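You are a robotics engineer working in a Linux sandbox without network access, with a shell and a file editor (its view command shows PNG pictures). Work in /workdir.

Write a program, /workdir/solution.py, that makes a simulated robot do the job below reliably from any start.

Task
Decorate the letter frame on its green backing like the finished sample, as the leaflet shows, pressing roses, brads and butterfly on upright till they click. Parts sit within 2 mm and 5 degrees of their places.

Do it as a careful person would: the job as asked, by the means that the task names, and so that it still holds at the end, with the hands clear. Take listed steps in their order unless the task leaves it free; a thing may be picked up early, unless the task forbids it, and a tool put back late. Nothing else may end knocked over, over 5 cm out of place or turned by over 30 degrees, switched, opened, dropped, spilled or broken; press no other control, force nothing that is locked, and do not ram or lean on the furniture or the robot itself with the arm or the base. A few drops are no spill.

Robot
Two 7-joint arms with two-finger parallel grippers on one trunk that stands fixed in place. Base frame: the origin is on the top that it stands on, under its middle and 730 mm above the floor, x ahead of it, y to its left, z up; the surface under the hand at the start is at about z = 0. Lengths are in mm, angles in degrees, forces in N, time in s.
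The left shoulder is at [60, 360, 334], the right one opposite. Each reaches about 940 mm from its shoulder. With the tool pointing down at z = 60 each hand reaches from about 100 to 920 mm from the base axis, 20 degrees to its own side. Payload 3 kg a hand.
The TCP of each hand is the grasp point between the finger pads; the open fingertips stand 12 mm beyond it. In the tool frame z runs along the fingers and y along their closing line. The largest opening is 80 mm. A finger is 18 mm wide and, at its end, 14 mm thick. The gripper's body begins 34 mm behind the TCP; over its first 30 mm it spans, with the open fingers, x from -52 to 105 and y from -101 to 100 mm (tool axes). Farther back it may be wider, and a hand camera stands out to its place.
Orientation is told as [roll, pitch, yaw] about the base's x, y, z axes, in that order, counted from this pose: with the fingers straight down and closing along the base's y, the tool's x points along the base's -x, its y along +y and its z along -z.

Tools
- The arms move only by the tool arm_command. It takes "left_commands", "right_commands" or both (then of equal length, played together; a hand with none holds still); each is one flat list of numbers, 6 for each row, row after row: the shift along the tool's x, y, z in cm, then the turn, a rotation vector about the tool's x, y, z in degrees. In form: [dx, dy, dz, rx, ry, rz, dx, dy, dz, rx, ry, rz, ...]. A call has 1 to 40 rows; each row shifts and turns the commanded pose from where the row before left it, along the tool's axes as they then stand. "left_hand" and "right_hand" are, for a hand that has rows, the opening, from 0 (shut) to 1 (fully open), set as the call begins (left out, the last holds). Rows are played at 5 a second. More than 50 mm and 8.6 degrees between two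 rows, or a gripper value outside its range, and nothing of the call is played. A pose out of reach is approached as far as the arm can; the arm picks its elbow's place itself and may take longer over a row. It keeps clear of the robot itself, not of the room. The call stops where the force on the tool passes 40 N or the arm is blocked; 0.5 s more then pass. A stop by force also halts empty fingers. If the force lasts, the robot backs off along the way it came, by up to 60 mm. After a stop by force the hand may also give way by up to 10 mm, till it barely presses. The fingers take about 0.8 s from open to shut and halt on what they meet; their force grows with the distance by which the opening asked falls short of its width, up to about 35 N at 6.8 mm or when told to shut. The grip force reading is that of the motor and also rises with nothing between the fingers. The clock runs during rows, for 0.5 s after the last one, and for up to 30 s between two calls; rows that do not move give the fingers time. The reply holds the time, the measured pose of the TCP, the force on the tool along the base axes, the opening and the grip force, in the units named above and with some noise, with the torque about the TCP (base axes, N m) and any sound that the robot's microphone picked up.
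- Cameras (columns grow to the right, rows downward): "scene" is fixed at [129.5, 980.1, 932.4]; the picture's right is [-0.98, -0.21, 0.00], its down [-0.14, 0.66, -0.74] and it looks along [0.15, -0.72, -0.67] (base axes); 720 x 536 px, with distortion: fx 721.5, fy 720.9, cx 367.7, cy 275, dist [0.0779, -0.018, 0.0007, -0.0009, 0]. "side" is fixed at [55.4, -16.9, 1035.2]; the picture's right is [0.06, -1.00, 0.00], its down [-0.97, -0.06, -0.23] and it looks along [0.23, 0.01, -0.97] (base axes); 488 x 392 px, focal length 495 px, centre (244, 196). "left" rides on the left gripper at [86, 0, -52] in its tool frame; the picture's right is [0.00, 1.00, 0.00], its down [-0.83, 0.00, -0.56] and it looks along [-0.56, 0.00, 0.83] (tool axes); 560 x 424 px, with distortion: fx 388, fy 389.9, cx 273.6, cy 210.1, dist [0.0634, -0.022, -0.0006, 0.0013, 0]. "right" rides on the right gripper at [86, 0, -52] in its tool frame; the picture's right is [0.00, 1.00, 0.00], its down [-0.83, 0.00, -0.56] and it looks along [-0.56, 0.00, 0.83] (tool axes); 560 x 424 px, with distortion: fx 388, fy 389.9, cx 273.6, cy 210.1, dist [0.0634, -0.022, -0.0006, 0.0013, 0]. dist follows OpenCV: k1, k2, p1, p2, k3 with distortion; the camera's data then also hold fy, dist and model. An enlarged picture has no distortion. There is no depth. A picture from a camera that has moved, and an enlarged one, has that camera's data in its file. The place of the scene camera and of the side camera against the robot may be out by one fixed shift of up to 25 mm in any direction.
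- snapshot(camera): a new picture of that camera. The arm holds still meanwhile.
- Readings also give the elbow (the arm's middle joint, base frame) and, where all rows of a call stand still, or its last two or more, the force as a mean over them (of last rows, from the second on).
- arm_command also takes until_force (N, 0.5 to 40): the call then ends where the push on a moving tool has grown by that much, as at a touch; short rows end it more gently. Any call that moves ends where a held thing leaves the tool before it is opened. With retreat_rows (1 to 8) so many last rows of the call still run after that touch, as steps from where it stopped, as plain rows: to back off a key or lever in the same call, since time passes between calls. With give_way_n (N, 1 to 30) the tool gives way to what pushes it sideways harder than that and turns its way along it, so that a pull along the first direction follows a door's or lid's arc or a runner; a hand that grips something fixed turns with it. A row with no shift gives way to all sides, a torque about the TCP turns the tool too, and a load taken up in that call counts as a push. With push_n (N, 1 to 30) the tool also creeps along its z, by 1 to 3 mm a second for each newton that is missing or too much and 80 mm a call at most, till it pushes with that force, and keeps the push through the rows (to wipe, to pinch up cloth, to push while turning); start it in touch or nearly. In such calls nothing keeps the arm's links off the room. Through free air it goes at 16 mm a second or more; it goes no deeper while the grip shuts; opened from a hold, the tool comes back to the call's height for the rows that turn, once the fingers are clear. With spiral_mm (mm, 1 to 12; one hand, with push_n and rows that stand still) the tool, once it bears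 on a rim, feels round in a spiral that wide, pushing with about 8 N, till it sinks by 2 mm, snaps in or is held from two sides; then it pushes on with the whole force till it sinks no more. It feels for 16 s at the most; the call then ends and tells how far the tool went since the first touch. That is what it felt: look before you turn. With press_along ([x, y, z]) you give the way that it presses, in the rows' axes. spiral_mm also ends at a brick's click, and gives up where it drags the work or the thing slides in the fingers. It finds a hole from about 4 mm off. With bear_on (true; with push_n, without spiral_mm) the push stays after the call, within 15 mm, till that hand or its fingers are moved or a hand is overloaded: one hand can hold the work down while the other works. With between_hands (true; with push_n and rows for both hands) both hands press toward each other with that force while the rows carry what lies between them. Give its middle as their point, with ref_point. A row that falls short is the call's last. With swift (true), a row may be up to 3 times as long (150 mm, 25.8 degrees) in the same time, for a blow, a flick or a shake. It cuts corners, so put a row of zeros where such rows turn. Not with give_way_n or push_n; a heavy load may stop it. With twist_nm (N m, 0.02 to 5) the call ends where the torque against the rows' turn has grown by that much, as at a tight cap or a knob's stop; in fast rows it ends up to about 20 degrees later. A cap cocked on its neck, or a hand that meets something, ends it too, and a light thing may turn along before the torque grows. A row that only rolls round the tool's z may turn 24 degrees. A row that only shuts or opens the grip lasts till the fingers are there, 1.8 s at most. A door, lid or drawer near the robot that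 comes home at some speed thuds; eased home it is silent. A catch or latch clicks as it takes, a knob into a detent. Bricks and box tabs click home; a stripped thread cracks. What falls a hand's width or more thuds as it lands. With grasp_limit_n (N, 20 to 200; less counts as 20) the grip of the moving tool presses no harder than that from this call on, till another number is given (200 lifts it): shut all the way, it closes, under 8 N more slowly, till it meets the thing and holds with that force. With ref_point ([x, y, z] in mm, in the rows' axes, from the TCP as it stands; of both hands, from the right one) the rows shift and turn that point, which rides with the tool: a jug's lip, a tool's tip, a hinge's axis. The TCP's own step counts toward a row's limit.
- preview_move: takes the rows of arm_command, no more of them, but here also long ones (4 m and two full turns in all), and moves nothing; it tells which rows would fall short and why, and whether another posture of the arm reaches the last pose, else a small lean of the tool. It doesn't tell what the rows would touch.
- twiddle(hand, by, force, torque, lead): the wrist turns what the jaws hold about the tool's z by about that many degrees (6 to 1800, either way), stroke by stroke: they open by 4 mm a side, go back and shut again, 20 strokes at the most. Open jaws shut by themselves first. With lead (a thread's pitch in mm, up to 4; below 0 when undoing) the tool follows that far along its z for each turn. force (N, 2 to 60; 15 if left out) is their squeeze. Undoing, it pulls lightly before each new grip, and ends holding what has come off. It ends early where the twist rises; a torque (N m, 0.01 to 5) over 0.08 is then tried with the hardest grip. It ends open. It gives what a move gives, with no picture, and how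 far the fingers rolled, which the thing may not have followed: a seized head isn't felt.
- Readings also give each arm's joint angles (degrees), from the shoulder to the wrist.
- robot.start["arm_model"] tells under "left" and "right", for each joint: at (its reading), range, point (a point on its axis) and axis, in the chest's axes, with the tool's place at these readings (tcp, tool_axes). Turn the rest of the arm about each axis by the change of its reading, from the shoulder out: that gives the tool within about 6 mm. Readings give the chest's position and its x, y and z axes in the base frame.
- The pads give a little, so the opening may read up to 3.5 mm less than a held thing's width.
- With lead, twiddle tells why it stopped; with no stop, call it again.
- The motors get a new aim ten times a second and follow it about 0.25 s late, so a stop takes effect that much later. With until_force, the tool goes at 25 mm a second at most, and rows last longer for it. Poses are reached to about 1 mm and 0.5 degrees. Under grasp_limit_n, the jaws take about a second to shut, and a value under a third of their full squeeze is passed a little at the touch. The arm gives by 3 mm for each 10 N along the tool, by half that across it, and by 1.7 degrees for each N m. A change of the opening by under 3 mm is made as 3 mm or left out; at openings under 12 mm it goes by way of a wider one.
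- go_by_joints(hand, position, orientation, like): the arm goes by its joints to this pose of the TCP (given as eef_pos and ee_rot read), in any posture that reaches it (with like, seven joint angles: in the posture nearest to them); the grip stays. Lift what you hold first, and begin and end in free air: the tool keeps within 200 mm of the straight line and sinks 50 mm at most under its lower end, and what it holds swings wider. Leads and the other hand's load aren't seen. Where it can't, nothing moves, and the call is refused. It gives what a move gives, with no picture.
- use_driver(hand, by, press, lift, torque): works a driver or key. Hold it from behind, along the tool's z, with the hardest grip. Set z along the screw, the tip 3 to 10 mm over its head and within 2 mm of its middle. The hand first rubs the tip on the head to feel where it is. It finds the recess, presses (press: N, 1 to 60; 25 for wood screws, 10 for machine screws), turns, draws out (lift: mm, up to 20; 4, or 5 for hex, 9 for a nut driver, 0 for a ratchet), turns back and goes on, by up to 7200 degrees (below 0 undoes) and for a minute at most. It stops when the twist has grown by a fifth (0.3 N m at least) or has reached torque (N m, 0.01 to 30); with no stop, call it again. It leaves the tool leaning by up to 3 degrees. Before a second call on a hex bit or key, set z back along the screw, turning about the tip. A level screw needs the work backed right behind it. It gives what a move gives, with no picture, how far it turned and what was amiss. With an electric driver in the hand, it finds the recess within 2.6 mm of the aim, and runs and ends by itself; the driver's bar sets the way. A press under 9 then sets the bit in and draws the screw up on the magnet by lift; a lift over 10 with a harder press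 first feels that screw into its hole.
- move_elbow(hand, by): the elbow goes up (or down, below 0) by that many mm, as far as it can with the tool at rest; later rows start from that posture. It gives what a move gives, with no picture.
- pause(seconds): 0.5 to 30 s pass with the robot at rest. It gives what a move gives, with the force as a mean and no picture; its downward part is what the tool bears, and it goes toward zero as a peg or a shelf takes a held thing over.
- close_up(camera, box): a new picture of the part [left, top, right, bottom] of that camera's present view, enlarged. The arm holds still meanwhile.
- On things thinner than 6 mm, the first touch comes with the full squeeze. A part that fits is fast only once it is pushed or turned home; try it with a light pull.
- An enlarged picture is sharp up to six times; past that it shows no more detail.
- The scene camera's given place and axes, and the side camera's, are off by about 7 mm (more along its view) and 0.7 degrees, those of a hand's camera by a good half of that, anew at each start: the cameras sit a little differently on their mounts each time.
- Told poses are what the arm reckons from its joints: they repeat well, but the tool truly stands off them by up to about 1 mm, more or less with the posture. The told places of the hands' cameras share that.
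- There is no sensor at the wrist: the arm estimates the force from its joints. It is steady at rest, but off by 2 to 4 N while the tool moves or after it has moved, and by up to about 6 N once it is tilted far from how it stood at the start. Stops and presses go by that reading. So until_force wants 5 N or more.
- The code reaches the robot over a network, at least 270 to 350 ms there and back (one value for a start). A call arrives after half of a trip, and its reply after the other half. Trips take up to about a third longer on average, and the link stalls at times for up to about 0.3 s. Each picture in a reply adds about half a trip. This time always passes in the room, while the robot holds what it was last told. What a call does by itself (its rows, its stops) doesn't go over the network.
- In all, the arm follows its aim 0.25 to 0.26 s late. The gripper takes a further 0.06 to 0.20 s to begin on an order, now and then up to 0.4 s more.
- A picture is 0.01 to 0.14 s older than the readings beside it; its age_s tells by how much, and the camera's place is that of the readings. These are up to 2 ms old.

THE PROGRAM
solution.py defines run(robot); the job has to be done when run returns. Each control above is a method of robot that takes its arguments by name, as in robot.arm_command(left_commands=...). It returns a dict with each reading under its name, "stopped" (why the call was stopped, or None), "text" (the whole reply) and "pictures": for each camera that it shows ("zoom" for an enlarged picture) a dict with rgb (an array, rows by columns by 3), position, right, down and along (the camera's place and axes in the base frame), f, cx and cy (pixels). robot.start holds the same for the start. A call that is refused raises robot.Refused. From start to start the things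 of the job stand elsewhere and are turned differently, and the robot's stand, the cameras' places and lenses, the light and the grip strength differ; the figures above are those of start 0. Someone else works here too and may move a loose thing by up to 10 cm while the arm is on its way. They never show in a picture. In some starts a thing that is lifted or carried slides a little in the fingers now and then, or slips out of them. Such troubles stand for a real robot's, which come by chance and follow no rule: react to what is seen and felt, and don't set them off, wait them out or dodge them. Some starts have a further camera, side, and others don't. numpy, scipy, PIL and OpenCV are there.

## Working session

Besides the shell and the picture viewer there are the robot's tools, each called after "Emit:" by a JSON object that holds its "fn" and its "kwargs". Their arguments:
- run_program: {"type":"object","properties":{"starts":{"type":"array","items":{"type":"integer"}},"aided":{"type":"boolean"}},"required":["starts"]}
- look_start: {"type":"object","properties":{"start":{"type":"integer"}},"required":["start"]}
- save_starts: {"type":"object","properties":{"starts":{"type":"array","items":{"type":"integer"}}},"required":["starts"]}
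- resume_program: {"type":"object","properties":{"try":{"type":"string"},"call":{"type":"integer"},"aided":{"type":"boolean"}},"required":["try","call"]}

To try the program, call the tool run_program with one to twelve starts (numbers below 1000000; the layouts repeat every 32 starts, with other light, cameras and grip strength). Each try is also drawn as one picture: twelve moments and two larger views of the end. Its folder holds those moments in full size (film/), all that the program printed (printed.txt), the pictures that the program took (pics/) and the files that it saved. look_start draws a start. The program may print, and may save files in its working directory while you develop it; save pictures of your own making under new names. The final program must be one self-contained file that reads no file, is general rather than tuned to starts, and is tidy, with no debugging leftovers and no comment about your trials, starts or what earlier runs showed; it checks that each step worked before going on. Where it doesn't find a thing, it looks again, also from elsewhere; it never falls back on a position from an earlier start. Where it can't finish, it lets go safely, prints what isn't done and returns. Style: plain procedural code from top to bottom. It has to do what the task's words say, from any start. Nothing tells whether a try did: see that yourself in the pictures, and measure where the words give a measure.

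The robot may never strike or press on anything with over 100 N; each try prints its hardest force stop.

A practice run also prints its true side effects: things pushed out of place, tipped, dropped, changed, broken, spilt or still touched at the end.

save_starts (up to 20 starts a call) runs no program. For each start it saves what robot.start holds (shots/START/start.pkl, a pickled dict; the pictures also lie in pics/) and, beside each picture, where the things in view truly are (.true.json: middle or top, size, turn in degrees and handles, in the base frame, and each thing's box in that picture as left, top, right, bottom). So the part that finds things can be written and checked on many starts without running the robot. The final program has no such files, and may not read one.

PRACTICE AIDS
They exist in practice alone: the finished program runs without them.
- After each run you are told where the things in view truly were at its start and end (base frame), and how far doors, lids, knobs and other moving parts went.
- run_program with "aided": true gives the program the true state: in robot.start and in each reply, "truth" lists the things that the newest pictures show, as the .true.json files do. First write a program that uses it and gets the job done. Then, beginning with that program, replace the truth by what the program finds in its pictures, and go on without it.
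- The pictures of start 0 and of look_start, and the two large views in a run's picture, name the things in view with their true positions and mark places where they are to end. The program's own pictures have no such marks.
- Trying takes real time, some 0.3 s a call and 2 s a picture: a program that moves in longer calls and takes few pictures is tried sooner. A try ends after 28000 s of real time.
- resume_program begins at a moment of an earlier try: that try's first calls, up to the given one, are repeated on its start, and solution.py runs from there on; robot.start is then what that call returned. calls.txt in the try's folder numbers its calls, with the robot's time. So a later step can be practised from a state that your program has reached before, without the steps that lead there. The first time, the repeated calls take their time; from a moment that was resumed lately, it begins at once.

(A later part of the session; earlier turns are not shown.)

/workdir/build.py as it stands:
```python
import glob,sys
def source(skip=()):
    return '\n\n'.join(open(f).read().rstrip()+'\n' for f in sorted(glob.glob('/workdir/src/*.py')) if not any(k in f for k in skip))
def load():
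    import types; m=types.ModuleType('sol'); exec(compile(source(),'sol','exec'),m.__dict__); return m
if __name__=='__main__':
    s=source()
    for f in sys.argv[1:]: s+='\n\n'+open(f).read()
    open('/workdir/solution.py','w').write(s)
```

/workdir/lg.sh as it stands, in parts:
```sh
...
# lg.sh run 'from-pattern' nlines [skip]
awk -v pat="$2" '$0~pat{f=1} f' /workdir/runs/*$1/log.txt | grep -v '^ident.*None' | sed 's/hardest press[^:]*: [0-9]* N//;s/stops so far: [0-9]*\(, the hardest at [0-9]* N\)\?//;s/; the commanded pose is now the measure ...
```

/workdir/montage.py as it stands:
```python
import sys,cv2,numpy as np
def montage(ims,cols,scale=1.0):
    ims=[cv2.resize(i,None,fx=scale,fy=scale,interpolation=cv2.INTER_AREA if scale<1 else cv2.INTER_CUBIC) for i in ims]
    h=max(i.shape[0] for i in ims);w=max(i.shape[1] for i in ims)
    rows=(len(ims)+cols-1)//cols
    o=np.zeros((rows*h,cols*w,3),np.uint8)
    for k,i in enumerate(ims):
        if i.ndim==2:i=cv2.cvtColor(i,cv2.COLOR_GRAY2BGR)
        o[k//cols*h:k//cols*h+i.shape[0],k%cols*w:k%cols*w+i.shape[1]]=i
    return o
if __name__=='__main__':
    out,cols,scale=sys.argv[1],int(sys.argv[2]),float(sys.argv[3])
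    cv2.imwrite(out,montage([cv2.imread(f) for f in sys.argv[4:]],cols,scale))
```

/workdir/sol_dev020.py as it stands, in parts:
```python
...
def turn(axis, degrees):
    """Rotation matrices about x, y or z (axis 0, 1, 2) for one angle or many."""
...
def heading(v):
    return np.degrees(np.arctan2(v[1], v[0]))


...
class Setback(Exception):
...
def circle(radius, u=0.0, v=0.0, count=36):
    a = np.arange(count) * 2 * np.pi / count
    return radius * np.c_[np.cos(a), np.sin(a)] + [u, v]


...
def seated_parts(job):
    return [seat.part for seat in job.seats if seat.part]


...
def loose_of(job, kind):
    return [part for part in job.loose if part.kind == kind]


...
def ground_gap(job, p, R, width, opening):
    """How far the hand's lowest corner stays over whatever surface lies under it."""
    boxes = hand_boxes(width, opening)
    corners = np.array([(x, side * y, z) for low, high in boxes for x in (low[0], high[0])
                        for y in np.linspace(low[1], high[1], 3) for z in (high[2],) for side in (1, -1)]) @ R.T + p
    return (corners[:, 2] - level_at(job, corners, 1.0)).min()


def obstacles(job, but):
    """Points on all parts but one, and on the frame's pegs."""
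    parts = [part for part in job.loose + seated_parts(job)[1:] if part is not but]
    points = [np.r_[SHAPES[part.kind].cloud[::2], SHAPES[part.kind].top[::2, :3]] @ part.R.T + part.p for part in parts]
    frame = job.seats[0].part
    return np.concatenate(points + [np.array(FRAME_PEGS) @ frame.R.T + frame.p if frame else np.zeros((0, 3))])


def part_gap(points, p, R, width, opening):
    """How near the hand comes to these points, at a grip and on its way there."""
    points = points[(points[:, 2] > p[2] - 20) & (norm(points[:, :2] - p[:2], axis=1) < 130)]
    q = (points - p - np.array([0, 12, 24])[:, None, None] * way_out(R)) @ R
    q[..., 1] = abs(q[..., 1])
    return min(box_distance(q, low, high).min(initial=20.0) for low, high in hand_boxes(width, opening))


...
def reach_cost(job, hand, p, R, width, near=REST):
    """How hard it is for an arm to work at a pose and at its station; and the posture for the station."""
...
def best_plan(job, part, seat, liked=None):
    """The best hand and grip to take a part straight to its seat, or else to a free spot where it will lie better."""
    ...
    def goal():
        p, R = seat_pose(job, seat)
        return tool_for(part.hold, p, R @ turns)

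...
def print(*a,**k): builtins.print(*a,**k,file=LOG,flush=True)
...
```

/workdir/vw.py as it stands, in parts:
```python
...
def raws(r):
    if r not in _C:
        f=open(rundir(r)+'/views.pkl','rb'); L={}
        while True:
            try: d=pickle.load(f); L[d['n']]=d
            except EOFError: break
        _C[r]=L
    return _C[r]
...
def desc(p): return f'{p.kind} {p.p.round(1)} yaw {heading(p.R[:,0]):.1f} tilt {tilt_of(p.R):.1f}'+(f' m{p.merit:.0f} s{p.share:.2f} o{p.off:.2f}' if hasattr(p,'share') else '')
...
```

```bash
cd /workdir; cat grips.py; for k in "cream rose" "teal rose" "pink rose"; do echo == $k; python3 grips.py "$k" 22.5 | cut -c1-150; done; grep -h -A1 -B1 "grasp_limit_n': 25, '.*_hand': 0.38" runs/020*/log.txt | grep grasp_limit | sed 's/hardest press[^:]*: [0-9]* N//;s/stops so far: [0-9]*\(, the hardest at [0-9]* N\)\?//;s/head pan.*64.0\]//;s/  */ /g' | cut -c1-220
```

```text
import re,glob,sys,numpy as np
want=sys.argv[1]
rows=[]
for f in sorted(glob.glob('runs/0[12]*/log.txt')):
    L=open(f).read().split('\n'); yaw=None
    for i,l in enumerate(L):
        m=re.match(r'(measure \[.*?\]|settle) ([a-z ]+) \[.*?\] yaw (\S+) tilt (\S+)',l)
        if m: kind,yaw,tilt=m[2],float(m[3]),float(m[4])
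        if 'grasp_limit_n' in l and yaw is not None and want in kind and tilt<5:
            m=re.search(r'\] \[(\S+),(\S+),(\S+)\] F\S+ o([\d.]+)/([\d.]+)',l)
            if not m: continue
            lean=float(m[2]); g=float(m[3]); ops=[]; res=''
            for k in L[i:i+40]:
                if re.search(r"_hand'",k) and 'grasp' not in k: break
                mm=re.search(r' o([\d.]+)/([\d.]+)',k)
                if mm and float(mm[2])>1: ops.append(mm[1])
            for k in L[i:i+45]:
                if k.startswith('inspect'): res=k[k.rindex('['):]; break
                if k.startswith('plan'): break
            rows.append(((g-yaw)%180,f[5:17],kind,round(lean),m[5],' '.join(o for j,o in enumerate(ops) if j==0 or o!=ops[j-1]),res))
for r in sorted(rows,key=lambda r:r[0]%float(sys.argv[2])): print(f'{r[0]:6.1f} {r[0]%float(sys.argv[2]):5.1f}',*r[1:])
== cream rose
 135.0   0.0 017_start96/ cream rose -1 18.9 16.2 
  90.1   0.1 020_start82/ cream rose 0 1.4 30.6 35.0 [0.7,2.6,0.5] 
 135.2   0.2 020_start74/ cream rose 0 2.6 31.1 30.7 31.1 34.0 [1.1,0.6,0.8] clicked
  59.7  14.7 020_start71/ cream rose 0 3.6 28.6 30.4 34.9 [0.2,0.6,2.7] 
 104.9  14.9 020_start70/ cream rose 0 2.8 31.3 31.6 31.3 34.3 [0.4,1.3,0.2] clicked
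  60.0  15.0 020_start71/ cream rose 0 2.8 28.7 29.2 
  60.0  15.0 020_start81/ cream rose 0 1.3 31.2 35.1 [0.4,0.6,4.6] 
 105.0  15.0 020_start81/ cream rose -1 12.0 34.5 [0.2,1.2,1.0] 
  15.1  15.1 020_start82/ cream rose 45 3.2 31.3 31.1 30.9 31.1 
  60.2  15.2 020_start101 cream rose 0 1.5 30.9 35.1 [0.1,1.4,0.7] clicked
== teal rose
 135.0   0.0 017_start74/ teal rose 0 23.5 22.2 22.6 
  90.0   0.0 017_start96/ teal rose 0 24.6 22.7 23.2 
 135.0   0.0 020_start70/ teal rose 0 22.7 22.4 22.7 [0.3,0.6,0.4] clicked
  45.0   0.0 020_start81/ teal rose 0 18.3 22.5 22.8 [0.5,0.4,0.5] clicked
  90.0   0.0 020_start82/ teal rose 0 22.6 22.6 23.1 [0.9,1.2,0.2] clicked
  45.0   0.0 020_start70/ teal rose 45 22.4 22.1 
  45.1   0.1 020_start82/ teal rose 0 23.6 22.0 22.4 [0.9,0.5,0.1] clicked
  45.2   0.2 020_start101 teal rose 0 22.2 22.4 22.8 [0.3,0.3,0.4] clicked
   0.3   0.3 020_start70/ teal rose 54 23.1 22.4 
 119.8   7.3 020_start70/ teal rose 0 22.6 22.7 22.4 22.7 [0.4,0.4,2.9] clicked
  75.0   7.5 020_start70/ teal rose 0 22.6 22.4 22.7 [0.2,0.6,0.4] clicked
  75.1   7.6 020_start82/ teal rose 0 22.4 22.0 22.4 [0.4,0.6,0.5] clicked
  30.1   7.6 020_start82/ teal rose 54 23.4 22.5 
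 120.2   7.7 017_start74/ teal rose 0 22.9 22.6 22.9 
 120.2   7.7 020_start74/ teal rose 0 23.7 22.2 22.9 [0.5,0.9,0.5] clicked
 104.8  14.8 020_start71/ teal rose 0 22.5 22.3 22.7 [0.2,0.8,0.2] clicked
 104.8  14.8 020_start81/ teal rose 0 18.1 22.5 22.8 [0.4,1.5,0.0] clicked
 104.9  14.9 020_start81/ teal rose 0 19.1 22.5 22.8 [0.7,0.4,0.1] clicked
  59.9  14.9 020_start101 teal rose 0 22.8 22.8 23.2 [0.1,0.4,0.4] clicked
 104.9  14.9 020_start74/ teal rose 0 24.2 22.2 22.6 [0.3,0.8,0.1] clicked
 105.0  15.0 017_start74/ teal rose -1 24.0 22.2 22.6 
 105.0  15.0 017_start96/ teal rose 0 24.6 22.1 22.7 
 105.0  15.0 020_start71/ teal rose 0 20.7 22.4 22.8 [0.5,0.3,1.9] clicked
  60.1  15.1 020_start101 teal rose 0 21.6 22.8 23.2 [0.6,1.0,0.1] clicked
  44.8  22.3 020_start81/ teal rose 54 18.4 22.5 
  44.8  22.3 020_start74/ teal rose 0 24.2 22.2 22.6 [0.7,1.9,1.3] clicked
 134.8  22.3 017_start96/ teal rose 0 24.7 22.1 22.7 
 134.9  22.4 020_start71/ teal rose 0 23.3 22.3 22.4 22.8 [0.7,0.8,0.3] clicked
== pink rose
  45.1   0.1 020_start70/ pink rose 0 22.1 30.0 30.5 [0.3,0.6,0.2] clicked
  90.1   0.1 020_start82/ pink rose 0 23.4 30.6 31.3 [0.5,0.6,0.4] clicked
  45.2   0.2 020_start81/ pink rose 0 15.7 30.3 30.6 [0.8,0.4,0.4] clicked
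  90.2   0.2 020_start81/ pink rose 45 18.5 30.9 
  30.0   7.5 020_start70/ pink rose 45 22.7 30.5 
  59.9  14.9 020_start71/ pink rose 0 22.5 30.6 31.3 [0.2,0.7,0.1] clicked
  60.0  15.0 017_start96/ pink rose 0 23.9 30.5 31.4 
 105.1  15.1 017_start74/ pink rose -1 23.6 30.0 30.7 
  60.2  15.2 020_start101 pink rose 0 22.1 30.8 30.7 31.4 [0.5,0.5,0.0] clicked
 105.3  15.3 020_start71/ pink rose 54 22.4 29.9 
  89.8  22.3 020_start74/ pink rose 0 23.7 30.3 31.4 [0.4,0.8,0.1] clicked
 [658] t1123.4 arm l [276.5,-137.8,24.1] [0.1,-0.2,122.4] F[-1.5,-0.6,0.9] o30.9/1.5 {'grasp_limit_n': 25, 'left_hand': 0.38} 
 [686] t1145.3 arm r [354.1,-448.2,23.8] [0.1,0.1,-39.1] F[2.4,0.9,0.5] o31.3/2.8 {'grasp_limit_n': 25, 'right_hand': 0.38} 
 [651] t1055.4 arm l [213.0,-169.4,23.9] [-0.1,-0.2,166.1] F[-0.5,-0.4,2.2] o28.7/2.8 {'grasp_limit_n': 25, 'left_hand': 0.38} stopped in row 2 (left hand): the held thing left the tool; the commanded pose is now the mea
 [670] t1086.8 arm l [212.8,-168.3,24.3] [0.2,0.0,166.3] F[-0.4,-1.8,0.4] o28.6/3.6 {'grasp_limit_n': 25, 'left_hand': 0.38} stopped in row 2 (left hand): the held thing left the tool; the commanded pose is now the measu
 [563] t927.7 arm l [160.3,-197.8,23.5] [0.1,24.7,-0.2] F[1.9,-0.6,1.1] o30.7/0.9 {'grasp_limit_n': 25, 'left_hand': 0.38} stopped in row 6 (left hand): the held thing left the tool; the commanded pose is now the measure
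 [599] t990.2 arm l [230.9,-203.1,24.1] [-0.1,-0.1,-90.9] F[1.8,0.1,1.0] o31.1/2.6 {'grasp_limit_n': 25, 'left_hand': 0.38} 
 [650] t1111.8 arm l [307.3,-178.5,27.3] [-0.1,0.1,141.0] F[3.1,2.6,-0.8] o31.2/1.3 {'grasp_limit_n': 25, 'left_hand': 0.38} 
 [672] t1146.7 arm l [323.0,3.3,48.8] [0.0,-0.6,-169.7] F[3.2,1.7,-0.4] o34.5/12.0 {'grasp_limit_n': 25, 'left_hand': 0.38} 
 [549] t882.7 arm l [173.9,-229.7,26.0] [0.1,44.9,-6.9] F[1.4,-2.0,1.7] o31.3/3.2 {'grasp_limit_n': 25, 'left_hand': 0.38} 
 [567] t912.3 arm l [245.8,-216.3,24.0] [-0.2,-0.3,-105.1] F[1.3,-0.8,4.2] o30.6/1.4 {'grasp_limit_n': 25, 'left_hand': 0.38} stopped in row 5 (left hand): the held thing left the tool; the commanded pose is now the meas
```

```bash
cd /workdir; cat > /tmp/a.py <<'E'
import sys; sys.path.insert(0,'/workdir')
from vw import *
ims=[]
for k in ('curled swirl','long swirl','letter','butterfly'):
    sh=SHAPES[k]; s=4.2; im=np.full((480,420,3),255,np.uint8); f=lambda q:(int(210+q[0]*s),int(240-q[1]*s))
    for q in sh.top: cv2.circle(im,f(q),1,(0,0,0),-1)
    print(k)
    for u,v,a,w,d in KINDS[k].grips:
        e=turn(2,a)[:2,0]*w/2; c=(0,160,0) if d<8 else (0,140,255) if d<11 else (0,0,255)
        cv2.line(im,f(np.array([u,v])-e),f(np.array([u,v])+e),c,1,cv2.LINE_AA); print('  ',np.round([u,v,a,w,d],1).tolist(),end='')
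    print(); ims.append(im)
cv2.imwrite('v/a.png',np.hstack(ims))
E
python3 /tmp/a.py
```

```text
curled swirl
   [1.9, -16.2, 44.0, 12.3, 0.0]   [0.0, 12.0, 0.0, 28.5, 0.0]   [-0.2, 9.0, 0.0, 28.5, 9.6]   [-0.2, 6.0, 0.0, 28.5, 10.1]   [-0.2, 12.0, 0.0, 28.5, 10.1]   [1.5, 3.5, 15.0, 30.4, 11.3]   [0.2, 9.4, 15.0, 31.0, 11.5]   [-1.8, 18.2, 15.0, 30.3, 11.6]   [-1.9, 12.8, 30.0, 34.1, 11.8]   [0.7, 7.3, 30.0, 35.0, 11.9]   [-0.7, 10.0, 30.0, 34.7, 12.4]   [-0.6, 7.9, 45.0, 39.3, 11.6]   [3.1, 3.1, 45.0, 40.4, 11.9]   [-2.5, 10.3, 45.0, 38.6, 12.8]   [1.9, 3.4, 60.0, 45.9, 11.1]   [11.1, -22.9, 60.0, 11.6, 11.7]   [13.5, -24.6, 60.0, 11.0, 12.1]   [-2.1, 3.7, 75.0, 49.5, 10.2]   [3.4, 1.2, 75.0, 51.5, 10.6]   [0.6, 2.3, 75.0, 50.8, 10.6]   [3.0, 0.2, 90.0, 55.3, 9.0]   [0.0, 0.4, 90.0, 54.8, 9.2]   [6.0, 0.0, 90.0, 55.6, 10.0]   [6.4, -0.6, 105.0, 58.3, 7.6]   [3.5, -1.3, 105.0, 58.3, 7.7]   [0.5, -2.0, 105.0, 58.0, 8.0]   [1.8, -3.2, 120.0, 58.2, 6.7]   [4.4, -1.7, 120.0, 58.2, 7.2]   [7.0, -0.2, 120.0, 58.2, 7.7]   [-3.1, 11.6, 135.0, 25.4, 9.0]   [-1.0, 13.8, 135.0, 25.4, 9.1]   [1.1, 15.9, 135.0, 25.4, 9.6]   [-1.7, 11.4, 150.0, 26.3, 9.5]   [-5.1, 6.4, 150.0, 25.4, 9.7]   [-0.2, 14.0, 150.0, 26.3, 9.8]   [-1.2, 9.6, 165.0, 27.2, 9.4]   [-2.0, 6.7, 165.0, 27.1, 9.8]   [-0.4, 12.5, 165.0, 27.2, 9.8]
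long swirl
   [8.4, 0.1, 174.0, 12.6, 0.0]   [6.6, -8.1, 164.0, 13.0, 0.0]   [8.6, 6.0, 0.0, 12.7, 12.8]   [-2.0, 18.0, 0.0, 33.7, 13.0]   [-2.5, 24.0, 0.0, 32.7, 13.1]   [-3.0, 20.9, 15.0, 30.2, 13.6]   [-3.9, 23.8, 15.0, 30.1, 14.2]   [-3.8, 22.1, 30.0, 27.0, 13.4]   [-5.3, 24.7, 30.0, 27.0, 14.5]   [2.5, -18.7, 45.0, 51.6, 14.5]   [-5.4, 24.3, 45.0, 23.9, 14.7]   [-7.6, 26.4, 45.0, 23.8, 15.3]   [-2.6, -4.6, 60.0, 67.1, 8.9]   [-5.1, -2.9, 60.0, 67.6, 9.6]   [-0.2, -6.4, 60.0, 66.4, 10.7]   [5.1, -4.1, 75.0, 66.2, 12.5]   [-3.0, -0.2, 90.0, 67.6, 8.5]   [0.0, 0.1, 90.0, 67.1, 8.8]   [3.0, 0.6, 90.0, 66.0, 10.1]   [-3.5, 1.4, 105.0, 63.6, 9.6]   [-0.7, 2.5, 105.0, 63.0, 10.1]   [-6.3, 0.4, 105.0, 64.0, 10.6]   [-2.2, 3.9, 120.0, 57.3, 10.3]   [0.1, 5.7, 120.0, 56.4, 11.8]   [2.3, 7.9, 120.0, 54.8, 12.4]   [-3.7, 3.7, 135.0, 51.0, 11.6]   [1.4, 11.3, 135.0, 47.7, 12.0]   [-0.2, 8.7, 135.0, 49.2, 12.8]   [-2.0, 8.1, 150.0, 43.9, 12.0]   [2.0, 19.7, 150.0, 39.1, 12.2]   [-0.8, 10.8, 150.0, 43.2, 13.0]   [-1.1, 15.8, 165.0, 37.6, 12.2]   [-1.6, 12.8, 165.0, 38.3, 12.8]   [-0.6, 18.8, 165.0, 37.1, 13.0]
letter
   [0.0, 4.0, 0.0, 45.6, 0.0]   [-0.0, -3.0, 0.0, 48.0, 8.3]   [-0.0, 3.0, 0.0, 45.5, 8.3]   [-0.0, -9.0, 0.0, 50.5, 9.3]   [-2.9, -0.8, 15.0, 49.6, 11.3]   [-3.0, -10.1, 15.0, 53.7, 13.0]   [-2.8, 8.6, 15.0, 45.6, 13.5]   [2.8, -0.8, 165.0, 49.4, 11.1]   [3.1, -13.3, 165.0, 55.1, 12.9]   [2.7, 8.6, 165.0, 45.3, 13.3]
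butterfly
   [0.0, -1.1, 90.0, 26.5, 0.0]   [0.0, 6.0, 0.0, 52.3, 7.0]   [0.0, -9.0, 0.0, 39.3, 7.5]   [0.0, 9.0, 0.0, 52.3, 7.5]   [3.3, 0.9, 15.0, 50.0, 8.3]   [2.5, 3.8, 15.0, 50.3, 9.7]   [0.5, 9.5, 15.0, 51.1, 9.9]   [2.9, 1.7, 30.0, 51.6, 6.3]   [4.4, -0.9, 30.0, 51.6, 6.8]   [1.4, 4.3, 30.0, 51.6, 6.8]   [4.2, 0.0, 45.0, 50.4, 8.8]   [2.1, 2.1, 45.0, 50.4, 9.1]   [-0.1, 4.1, 45.0, 50.0, 10.8]   [12.3, 3.3, 60.0, 33.3, 8.4]   [14.9, 1.8, 60.0, 33.3, 8.7]   [17.5, 0.3, 60.0, 33.3, 9.2]   [12.9, 1.7, 75.0, 33.4, 8.5]   [15.8, 0.9, 75.0, 33.4, 9.0]   [10.0, 2.5, 75.0, 33.4, 9.2]   [6.0, -0.3, 90.0, 30.4, 10.4]   [-6.0, -0.3, 90.0, 30.4, 10.4]   [15.0, 0.6, 90.0, 32.2, 10.5]   [-12.9, 1.7, 105.0, 33.4, 8.5]   [-15.8, 0.9, 105.0, 33.4, 9.0]   [-10.0, 2.5, 105.0, 33.4, 9.2]   [-12.3, 3.3, 120.0, 33.3, 8.4]   [-14.9, 1.8, 120.0, 33.3, 8.7]   [-17.5, 0.3, 120.0, 33.3, 9.2]   [-4.2, 0.0, 135.0, 50.4, 8.8]   [-2.1, 2.1, 135.0, 50.4, 9.1]   [0.1, 4.1, 135.0, 50.0, 10.8]   [-2.9, 1.7, 150.0, 51.6, 6.3]   [-1.4, 4.3, 150.0, 51.6, 6.8]   [-4.4, -0.9, 150.0, 51.6, 6.8]   [-3.3, 0.9, 165.0, 50.0, 8.3]   [-2.5, 3.8, 165.0, 50.3, 9.7]   [-0.5, 9.5, 165.0, 51.1, 9.9]
```

View /workdir/v/a.png

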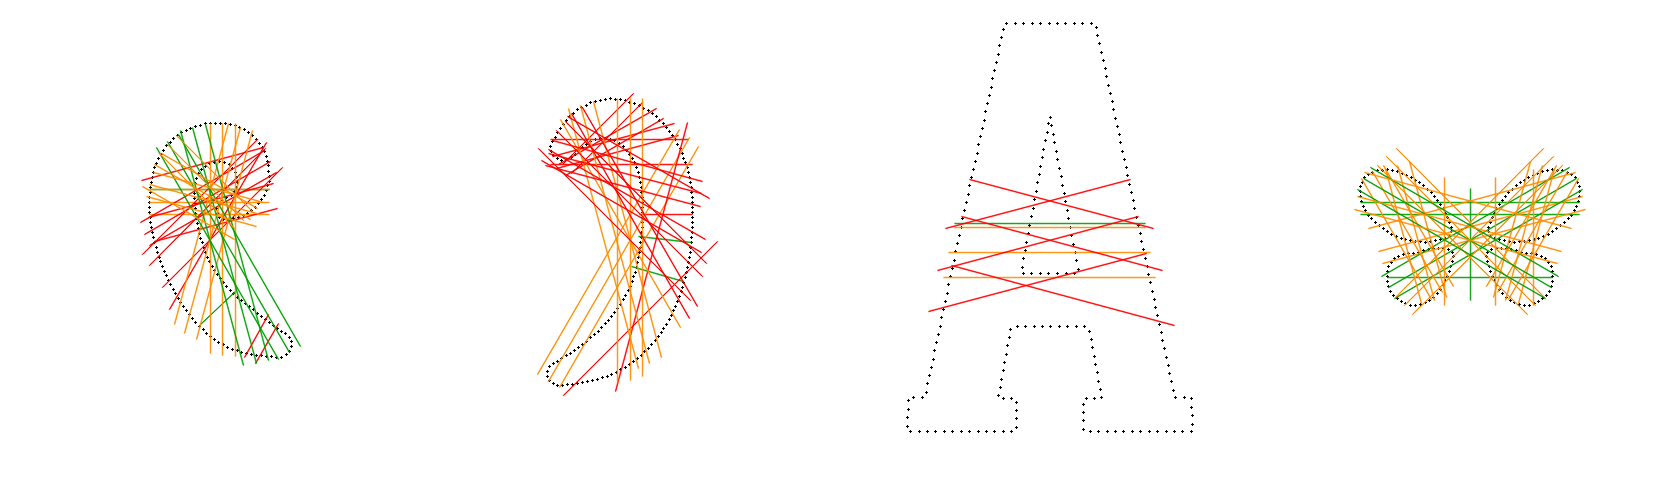

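```bash
cd /workdir; cat > stages.py <<'E'
import re,glob,sys
for f in sorted(glob.glob('runs/%s*/log.txt'%sys.argv[1])):
    L=open(f).read().split('\n')
    for i,l in enumerate(L):
        if l.startswith('plan'): plan=l
        m=re.match(r'(measure \[.*?\]|settle) ([a-z ]+) \[.*?\] yaw (\S+) tilt (\S+)',l)
        if m: kind,yaw,tilt=m[2],float(m[3]),float(m[4])
        if 'grasp_limit_n' in l and 'STAGE' in plan and re.search(sys.argv[2],plan):
            g=float(re.search(r'yaw (\S+)',plan)[1]); o=re.search(r' o([\d.]+/[\d.]+)',l)[1]
            nxt=[k for k in L[i+1:i+12] if k.startswith(('hold','Setback'))]
            print(f[5:17],plan[5:-6],'| dir',round((g+90-yaw)%180),'tilt',tilt,'o',o,[re.sub(r' at .*|hold \d+ [a-z ]+ shift','',k) for k in nxt[:2]])
E
python3 stages.py 020 'swirl|letter|butterfly|frame|collar'
```

```text
020_start101 butterfly right [215.6,347.3,25.8] yaw -37 lean 44 w 51.6 cost 21.1 | dir 150 tilt 1.2 o 52.5/22.0 [' [-0.45,0.01,-0.07] turn [-0.6,-5.3,-0.8] s0.81', ' [-0.14,-0.16,-0.07] turn [0.4,-3.0,0.9] s0.80']
020_start70/ butterfly left [186.6,254.3,25.0] yaw -8 lean 55 w 26.5 cost 15.4 | dir 90 tilt 0.5 o 23.2/22.6 [' [-0.24,0.69,-0.24] turn [2.0,2.7,0.9] s0.76', ' [-0.22,0.13,0.12] turn [-0.2,-0.6,-0.5] s0.81']
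020_start70/ collar left [227.3,-383.5,22.9] yaw 39 lean 45 w 48.5 cost 14.8 | dir 74 tilt 0.0 o 44.8/3.5 [' [-0.85,-0.8,0.47] turn [5.5,-4.2,6.7] s0.72', ' [-0.51,0.0,0.3] turn [0.0,-0.8,-0.2] s0.73']
020_start71/ butterfly left [184.2,449.7,24.9] yaw 5 lean 55 w 26.5 cost 15.6 | dir 94 tilt 3.1 o 23.5/24.0 [' [-0.32,0.73,-0.67] turn [4.0,8.2,1.0] s0.77', ' [-0.17,0.19,-0.28] turn [-1.1,-3.9,-1.7] s0.82']
020_start74/ long swirl right [387.1,-356.6,22.6] yaw 58 lean 35 w 12.6 cost 15.3 | dir 173 tilt 10.2 o 11.5/24.3 [' [0.73,-0.27,-0.06] turn [-0.1,1.9,1.9] s0.76', ' [0.0,0.19,-0.13] turn [0.1,-0.0,-0.7] s0.87']
020_start74/ butterfly left [262.0,343.0,22.4] yaw 74 lean 55 w 26.5 cost 16.4 | dir 92 tilt 1.9 o 23.7/23.8 [' [-0.35,-0.99,-1.51] turn [0.2,6.8,-0.8] s0.82', ' [0.41,0.08,-0.23] turn [-0.2,0.4,-0.6] s0.86']
020_start74/ collar right [198.8,-291.4,22.7] yaw 13 lean 54 w 48.5 cost 15.0 | dir 73 tilt 0.0 o 44.4/3.1 [' [-0.36,-0.81,0.88] turn [7.2,1.5,9.3] s0.66', ' [-0.22,-0.02,0.29] turn [-0.0,0.7,0.2] s0.66']
020_start77/ curled swirl right [173.6,-258.0,23.2] yaw 52 lean 44 w 12.3 cost 17.2 | dir 42 tilt 9.7 o 10.8/23.8 [' [0.13,1.4,-0.25] turn [-4.6,2.4,2.4] s0.90', ' [-0.25,0.07,0.09] turn [-1.0,-1.6,-1.3] s0.92']
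020_start77/ butterfly right [161.4,195.3,20.2] yaw 2 lean 31 w 51.6 cost 21.7 | dir 150 tilt 23.5 o 52.8/24.4 [' [-0.2,0.05,-0.33] turn [-1.6,-0.2,-2.4] s0.76', ' [0.14,-0.0,-0.09] turn [-0.5,-1.3,0.1] s0.77']
020_start77/ butterfly right [271.6,155.0,24.5] yaw 121 lean 0 w 26.5 cost 20.8 | dir 90 tilt 0.3 o 25.9/23.7 [' [0.1,0.12,0.03] turn [0.2,0.1,-0.3] s0.77', ' [0.05,-0.01,-0.01] turn [0.7,0.4,-0.0] s0.77']
020_start77/ butterfly right [300.6,156.4,23.7] yaw 121 lean 0 w 26.5 cost 26.6 | dir 90 tilt 0.0 o 25.9/24.0 [' [-0.07,0.19,-0.04] turn [0.2,0.2,-0.1] s0.69', ' [0.16,0.06,-0.43] turn [-0.1,-0.4,-0.3] s0.78']
020_start77/ collar left [270.5,-374.4,25.1] yaw 68 lean 37 w 48.5 cost 16.4 | dir 151 tilt 17.1 o 43.7/0.0 ['Setback: the fingers did not close on the collar as they should']
020_start77/ collar right [274.6,-380.2,25.9] yaw -83 lean 40 w 48.5 cost 21.2 | dir 176 tilt 15.4 o 42.0/0.0 ['Setback: the fingers did not close on the collar as they should']
020_start77/ collar right [270.4,-376.1,22.7] yaw -4 lean 54 w 48.5 cost 23.1 | dir 74 tilt 17.3 o 43.9/0.0 ['Setback: the fingers did not close on the collar as they should']
020_start81/ collar left [159.3,-135.5,16.0] yaw -175 lean 30 w 48.5 cost 18.5 | dir 38 tilt 5.5 o 44.7/2.8 [' [-0.68,-0.37,1.4] turn [0.9,-3.3,2.4] s0.67', ' [-2.2,-0.05,1.41] turn [-0.3,-2.4,-0.1] s0.72']
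020_start82/ butterfly right [217.8,305.7,24.7] yaw -16 lean 45 w 51.6 cost 20.9 | dir 150 tilt 0.0 o 52.6/23.2 [' [-0.46,-0.11,-0.68] turn [-0.9,-5.3,-0.6] s0.80', ' [0.07,-0.13,-0.27] turn [0.3,-3.0,1.1] s0.78']
020_start96/ curled swirl right [197.5,-359.3,22.8] yaw -8 lean 56 w 58.3 cost 24.7 | dir 117 tilt 14.4 o 19.6/0.0 ['Setback: the fingers did not close on the curled swirl as they should', 'Setback: there is no way to grip the curled swirl']
```

```bash
cd /workdir; sed -n 198,305p runs/020_start77/log.txt | grep -E '^(plan|ident|measure|settle|Setback|SEAT|inspect)' | cut -c1-140; cat t7.py; cat mock.py | head -150
```

```text
SEAT letter [0.0,0.0,0.0] t 296.5 real 442 cpu 46 call 185 OK [0.0,0.0,0.0] yaw -0.9 tilt 1.0 [0.1,0.4,0.9] s0.61 
plan butterfly right [160.9,194.9,19.9] yaw 2 lean 32 w 51.6 cost 25.6 STAGE
ident 75 1 [162.0,191.0,0.0] butterfly [164.0,191.7,0.5] yaw -58.6 tilt 16.7 m64 s0.70 o0.22
ident 75 11 [162.0,191.0,0.0] butterfly [164.0,191.7,0.5] yaw -58.6 tilt 16.7 m64 s0.70 o0.22
plan butterfly right [161.5,195.6,20.5] yaw 2 lean 31 w 51.6 cost 21.7 STAGE
measure [75, 76] butterfly [165.1,191.5,1.3] yaw -58.4 tilt 23.5 s0.76 moved [0.0,-0.17,-0.32] [0.5,-0.3,0.1]
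plan butterfly right [161.4,195.3,20.2] yaw 2 lean 31 w 51.6 cost 21.7 STAGE
plan butterfly right [270.8,154.1,25.4] yaw 120 lean -1 w 26.5 cost 24.8 STAGE
ident 79 1 [272.0,155.0,6.0] butterfly [273.0,155.6,6.2] yaw -59.9 tilt 2.4 m112 s0.77 o0.07
plan butterfly right [271.2,154.8,25.6] yaw 120 lean 1 w 26.5 cost 20.8 STAGE
measure [79, 80] butterfly [272.6,155.8,5.2] yaw -59.7 tilt 1.3 s0.74 moved [-0.41,0.42,-1.48] [0.3,1.6,0.3]
settle butterfly [272.5,155.6,5.5] yaw -59.4 tilt 0.3
plan butterfly right [271.6,155.0,24.5] yaw 121 lean 0 w 26.5 cost 20.8 STAGE
plan butterfly right [301.2,154.7,25.2] yaw 120 lean 0 w 26.5 cost 8.6 direct
ident 83 1 [302.0,155.0,6.0] butterfly [301.9,156.5,6.2] yaw -59.6 tilt 2.0 m109 s0.77 o0.06
plan butterfly right [300.3,156.1,25.2] yaw 120 lean 1 w 26.5 cost 26.6 STAGE
measure [83, 84] butterfly [301.5,157.4,3.8] yaw -59.2 tilt 1.2 s0.71 moved [-0.45,0.89,-2.41] [1.1,1.0,0.4]
settle butterfly [301.5,157.0,4.7] yaw -59.1 tilt 0.0
plan butterfly right [300.6,156.4,23.7] yaw 121 lean 0 w 26.5 cost 26.6 STAGE
plan butterfly right [301.4,169.7,25.0] yaw 120 lean 0 w 26.5 cost 8.5 direct
ident 87 1 [302.0,170.0,6.0] butterfly [302.6,171.0,6.3] yaw -60.0 tilt 2.3 m111 s0.77 o0.07
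plan butterfly right [300.9,170.6,25.3] yaw 120 lean 1 w 26.5 cost 29.6 direct
measure [87, 88] butterfly [302.4,171.5,4.9] yaw -59.7 tilt 1.9 s0.73 moved [-0.24,0.51,-1.43] [1.0,0.6,0.3]
settle butterfly [302.2,171.3,5.1] yaw -59.4 tilt 0.0
plan butterfly right [301.2,170.7,24.1] yaw 121 lean 0 w 26.5 cost 29.6 direct
measure [93, 94] butterfly [430.6,-54.6,23.7] yaw -90.5 tilt 2.0 s0.72 moved [0.11,-0.84,1.18] [-0.7,-2.1,-0.5]
inspect butterfly [430.5,-53.6,22.4] yaw -90.1 tilt 1.5 s0.70 [0.2,2.1,0.0] 
measure [95, 96] butterfly [430.9,-53.7,21.2] yaw -89.9 tilt 1.8 s0.71 moved [0.45,-0.11,-1.22] [-0.5,-0.2,0.2]
inspect butterfly [430.8,-53.8,21.4] yaw -90.0 tilt 1.5 s0.71 [0.3,1.1,0.1] clicked
SEAT butterfly [0.0,81.0,8.0] t 442.4 real 703 cpu 55 call 274 OK [0.0,0.0,0.0] yaw 0.1 tilt 0.5 [0.0,0.0,0.1] s0.71 
from inst import *
import json,time,sys
YB=json.load(open('yb.json'))
def lean_of(R): return np.degrees(np.arctan2(R[2,0],-R[2,2]))
def mkjob(s):
    job=SimpleNamespace(backing=SimpleNamespace(kind='backing',p=np.array([350.,YB[s],14]),R=turn(2,-90)),fixed_cameras=[],load={h:NO_LOAD for h in HANDS},calibrated=list(HANDS),hand='left',failures=[],loose=[],
      seats=[SimpleNamespace(kind=k,base=b,place=np.array(p,float),rise=r,part=None,detours=0) for k,b,p,r in DESIGN],now={h+'_joint angles':REST for h in HANDS})
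    for t in json.load(open(f'shots/{s}/pics/000_scene.true.json'))['things']:
        if t['name'] not in KIND: continue
        p,R=origin(t); k=KIND[t['name']]
        if t['tilt']>13 and KINDS[k].waist:
            R=turn(2,np.random.uniform(0,360))@turn(0,t['tilt']); c=np.array(t['centre'],float); p=resting(SH[k],R,grounded(job,c))
        elif t['tilt']>0: p[2]=level_at(job,p[None],8)[0]
        job.loose.append(SimpleNamespace(kind=k,p=p,R=R,merit=50,tilt=t['tilt']))
    return job
if __name__=='__main__':
  np.random.seed(0); T=[]
  for s in range(int(sys.argv[1]),int(sys.argv[2])):
    job=mkjob(s)
    for seat in job.seats:
        c=[p for p in job.loose if p.kind==seat.kind]
        if c:
            part=c[0]; r=min(norm(part.p[:2]-[60,y]) for y in (356.4,-356.4)); t=time.time()
            try:
                pl=best_plan(job,part,seat); T.append(time.time()-t)
                if pl.cost>14 and not 35<pl.cost<50: print(s,part.kind,part.p.round().tolist(),'r',round(r),'tilt',part.tilt,pl.hand[0],'cost',round(pl.cost),'lean',round(lean_of(pl.R)),'direct' if pl.turns is not None else 'stage')
                if pl.turns is None: T.append(-1)
            except Setback as e: print(s,part.kind,part.p.round(),'r',round(r),'FAIL')
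            forget(job,part)
        p,R=seat_pose(job,seat); seat.part=SimpleNamespace(kind=seat.kind,p=p,R=R)
  T=np.array(T); print('staged',(T<0).sum(),'time',T[T>0].mean(),T.max())
# offline smoke test: kinematic fake robot with crude pictures.  python3 mock.py layout seed trouble
import sys,os,json,time,types
import t7
from t7 import *
class Refused(Exception): pass
def colour(t,g): return tuple(float(np.clip(v,0,255)) for v in (g*np.exp(t[0]),g,g*np.exp(t[1])))
GREY={'frame':130,'letter':70,'butterfly':60,'collar':140,'pearl':200,'brass brad':130,'steel brad':150,'teal rose':80,'pink rose':120,'cream rose':180}
class Fake:
    Refused=Refused
    def __init__(s,layout,seed,trouble):
        np.random.seed(seed); s.rng=np.random.default_rng(seed); s.trouble=trouble
        s.w=mkjob(layout); s.things=s.w.loose; s.t=0; s.deep=0
        s.things.append(SimpleNamespace(kind='pearl',p=np.array([300.,s.w.backing.p[1]+135,6]),R=np.eye(3)))
        s.J={h:np.array([5.,-5,0,125,0,55,5]) for h in HANDS}; s.o={h:80. for h in HANDS}; s.held=None; s.force=0
        s.pose={h:tuple(a[0,7] for a in link_frames(h,s.J[h])) for h in HANDS}
        s.start=s.reply(); s.start['pictures']={h:dict(f=388.,cx=273.6,cy=210.1) for h in HANDS}; s.start['pictures']['scene']=dict(position=np.array([130,980,930.]))
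    def reply(s,stop=None,text=''):
        r=dict(t=round(s.t,1),stopped=stop,text=text+(stop or ''))
        for h in HANDS:
            p,R=s.pose[h]; r.update({h+'_eef_pos':p.round(2).tolist(),h+'_ee_rot':Rotation.from_matrix(R@DOWN).as_euler('xyz',degrees=True).round(2).tolist(),h+'_opening':round(s.o[h],1),h+'_finger_force':s.force if s.held else 0,h+'_joint angles':s.J[h].tolist(),h+'_wrist_force':[0,0,3*s.deep]})
        return r
    def set(s,h,p,R,like=None):
        J=postures(h,p,R,3)
        if len(J): s.J[h]=J[np.argmin(norm(J-(s.J[h] if like is None else like),axis=1))]
        s.pose[h]=(p,R)
        if s.held and s.held[0]==h: t=s.held[1]; t.p,t.R=p+R@t.hold[0],R@t.hold[1]
    def support(s,t):
        q=backing_axes(s.w,t.p); fr=[u for u in s.things if u.kind=='frame'][0]; z=float(level_at(s.w,t.p[None])[0])
        if t is not fr and t.kind!='letter' and norm(fr.p-s.w.backing.p)<5 and within(q,164,204) and not within(q,76,112,0,4): z=22
        for u in s.things:
            if u is not t and u.kind=='collar' and norm(u.p[:2]-t.p[:2])<5: z=u.p[2]+8
        return z
    def fall(s,t):
        tl=tilt_of(t.R); m=middle_of(t)
        if tl<45 or not KINDS[t.kind].waist: t.R=levelled(t.R)
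        t.p=resting(SHAPES[t.kind],t.R,np.r_[m[:2],s.support(t)]); s.held=None
    def mishap(s,h):
        if s.held and s.held[0]==h and s.pose[h][0][2]>70:
            t=s.held[1]; x=s.rng.uniform()
            if x<.03*s.trouble: print('  MOCK drop',t.kind); s.fall(t); s.o[h]=s.want; return 'stopped in row 1: the held thing left the tool'
            if x<.08*s.trouble: print('  MOCK slide',t.kind); t.hold=(t.hold[0]+[0,0,s.rng.uniform(1,5)],turn(1,s.rng.uniform(-9,9))@t.hold[1]); s.set(h,*s.pose[h])
    def go_by_joints(s,hand,position,orientation,like):
        if s.rng.uniform()<.02*s.trouble: raise Refused('no way')
        s.t+=2.3; s.set(hand,np.array(position),Rotation.from_euler('xyz',orientation,degrees=True).as_matrix()@DOWN,np.array(like))
        if not s.held and s.rng.uniform()<.03*s.trouble:
            t=min(s.things,key=lambda t:norm(t.p-position)); p=t.p+np.r_[s.rng.uniform(-60,60,2),0]
            if not on_work(s.w,t.p) and not within(backing_axes(s.w,p),260,300) and 200<p[0]<470 and t.kind!='frame' and all(norm(u.p-p)>SHAPES[u.kind].radius+SHAPES[t.kind].radius for u in s.things if u is not t): print('  MOCK moved',t.kind); t.p=p; s.fall(t)
        return s.reply(s.mishap(hand))
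    def arm_command(s,**a):
        h='left' if 'left_commands' in a else 'right'; rows=np.reshape(a[h+'_commands'],(-1,6)); assert len(rows)<=40; s.t+=.2*len(rows)+.9; text=''
        assert (norm(rows[:,:3],axis=1)<=5).all() and (norm(rows[:,3:],axis=1)<=8.6).all()
        if h+'_hand' in a:
            o=a[h+'_hand']*80; p,R=s.pose[h]
            if s.held and o>s.o[h]+2: s.fall(s.held[1])
            elif o<s.o[h]:
                for t in sorted(s.things,key=lambda t:(t.kind=='frame',norm(middle_of(t)-p))):
                    sh=SHAPES[t.kind]; q=(np.r_[sh.cloud,sh.top[:,:3]]@t.R.T+t.p-p)@R; q=q[(abs(q[:,0])<9)&(q[:,2]<12)&(abs(q[:,1])<s.o[h]/2+1)]
                    if len(q) and np.ptp(q[:,1])>o:
                        t.p=t.p-R[:,1]*(q[:,1].min()+q[:,1].max())/2; t.hold=held_as(t,p,R); s.held=(h,t); s.want=o; s.force=4 if o else 20
                        o=o+1.2 if t.kind in('collar','cream rose') else {'teal rose':22.4,'pink rose':30.8}.get(t.kind,np.ptp(q[:,1])-1.2); break
            s.o[h]=o
        if len(rows)>2 and not rows[-2:].any() and 0<rows[:,2].sum()<.31 and 'until_force' not in a and s.pose[h][0][2]<80:
            s.deep+=rows[:,2].sum()*10; s.ease=1
            return s.reply(None,'heard: snap\n' if s.rng.uniform()>.6+.1*s.trouble else '')
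        if s.deep and s.ease: s.deep=0; return s.reply()
        for r in rows:
            p,R=s.pose[h]; s.set(h,p+R@r[:3]*10,R@twist(r[3:]))
            if s.held and 'until_force' in a:
                t=s.held[1]; d=s.support(t)-(SHAPES[t.kind].cloud@t.R[2]).min()-t.p[2]
                if d>.5: s.set(h,s.pose[h][0]+d*UP,s.pose[h][1]); return s.reply('stopped by touch')
        return s.reply(s.mishap(h),text)
    def close_up(s,camera,box):
        s.t+=.5; p,R=s.pose[camera]; A=CAMERA_AXES@R.T; k=560/(box[2]-box[0]); assert box[0]>=0 and box[1]>=0 and box[2]<=560 and box[3]<=424
        v=SimpleNamespace(position=p+R@CAMERA_PLACE,axes=A,f=388*k,centre=(np.array([273.6,210.1])-box[:2])*k)
        q=backing_axes(s.w,on_level(v,PIXELS,6)); im=np.zeros((420,560,3),np.float32); im[:]=(190,175,150); im[within(q,720,320,0,-20)]=(150,60,85)
        q=backing_axes(s.w,on_level(v,PIXELS,14)); im[within(q,179.7,219.7)]=(130,150,60); im[within(q,84,120,0,4)]=colour(ORANGE_TINT,125); im=np.uint8(im)
        for t in sorted(s.things,key=lambda t:(t.kind!='frame',t.p[2]//5,-norm(t.p-v.position))):
            sh=SHAPES[t.kind]; pts=sh.cloud@t.R.T+t.p
            if ((pts-v.position)@A[2]).min()<3: continue
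            g=GREY.get(t.kind,80); paint(im,sh,project(v,pts),colour(KINDS[t.kind].tint,g)); f=unit(v.position-t.p)@t.R[:,2]
            L=carried(sh.top if f>.3 else sh.under if f<-.15 else sh.top[:0],t.p,t.R)
            for a,b in zip(project(v,L[:,:3]-.6*L[:,3:]),project(v,L[:,:3]+.6*L[:,3:])): cv2.line(im,np.int32(a*16).tolist(),np.int32(b*16).tolist(),colour(KINDS[t.kind].tint,g*.6),1,cv2.LINE_AA,4)
        im=np.uint8(np.clip(cv2.GaussianBlur(im,(0,0),.7)+s.rng.normal(0,2,im.shape),0,255))
        return dict(pictures=dict(zoom=dict(rgb=im,f=v.f,cx=v.centre[0],cy=v.centre[1],right=A[0],down=A[1],along=A[2])))
if __name__=='__main__':
    cv2.setNumThreads(1)
    layout,seed,trouble=int(sys.argv[1]),int(sys.argv[2]),float(sys.argv[3]); r=Fake(layout,seed,trouble)
    src=open('/workdir/solution.py').read(); d=f'/tmp/mock{layout}'; os.system(f'rm -rf {d}'); os.makedirs(d); os.chdir(d)
    m={}; exec(compile(src,'/workdir/solution.py','exec'),m)
    m['calibrate']=lambda views,p,R:(np.zeros(6),(r.w.backing.p.copy(),r.w.backing.R),.9)
    if 'DEV' in m: m['DEV'].most=60; m['DEV'].longest=9000; print=m['print']
    m['run'](r)
```

```bash
cd /workdir; cat >> vw.py <<'E'
E
cat > rj.py <<'E'
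from vw import *
def job_at(r,n,hand='right'):
    d=raws(r)[n]
    job=SimpleNamespace(backing=SimpleNamespace(kind='backing',p=d['backing'][0],R=d['backing'][1]),fixed_cameras=[],load={h:NO_LOAD for h in HANDS},calibrated=list(HANDS),hand=hand,failures=[],
      loose=[SimpleNamespace(kind=k,p=p,R=R,merit=50) for k,p,R in d['parts']],
      seats=[SimpleNamespace(kind=k,base=b,place=np.array(p,float),rise=r,part=None,detours=0) for k,b,p,r in DESIGN],now={h+'_joint angles':REST for h in HANDS})
    for s,(k,p,R) in zip(job.seats,d['seated']): s.part=SimpleNamespace(kind=k,p=p,R=R)
    return job
def lean_of(R): return np.degrees(np.arctan2(R[2,0],-R[2,2]))
def showplan(p): print(p.hand,p.p.round(1),'yaw',round(heading(-p.R[:,0])),'lean',round(lean_of(p.R)),'w',round(p.width,1),'cost',round(p.cost,1),'direct' if p.turns is not None else 'STAGE')
E
cat > /tmp/a.py <<'E'
import sys; sys.path.insert(0,'/workdir')
from rj import *
job=job_at('020_start77',88); part=loose_of(job,'butterfly')[0]; part.p=np.array([302.2,171.3,5.1]); part.R=turn(2,-59.4); seat=job.seats[4]; seat.detours=3
pl=best_plan(job,part,seat); showplan(pl)
pts=obstacles(job,part)
print(ground_gap(job,pl.p,pl.R,pl.width,pl.width+9),part_gap(pts,pl.p,pl.R,pl.width,pl.width+9),part_gap(pts,*pl.goal,pl.width,pl.width+5),reach_cost(job,pl.hand,*pl.goal,pl.width)[0],reach_cost(job,pl.hand,pl.p,pl.R,pl.width)[0])
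for q in seated_parts(job): print(desc(q))
print(pl.goal[0],job.backing.p)
E
python3 /tmp/a.py
```

```text
right [301.3 170.7  24.1] yaw 121 lean 0 w 26.5 cost 33.6 direct
6.100000000000001 20.0 0.6927985321310626 0.6070904692071024 0.5654354316081651
frame [349.3 -54.4  13.8] yaw -89.7 tilt 1.1
curled swirl [419.   10.9  22.1] yaw -89.1 tilt 0.0
long swirl [ 289.6 -119.7   21.6] yaw -89.2 tilt 0.6
letter [349.3 -54.4  13.8] yaw -90.4 tilt 1.0
[429.3  -54.23  40.39] [349.26 -54.36  13.84]
```

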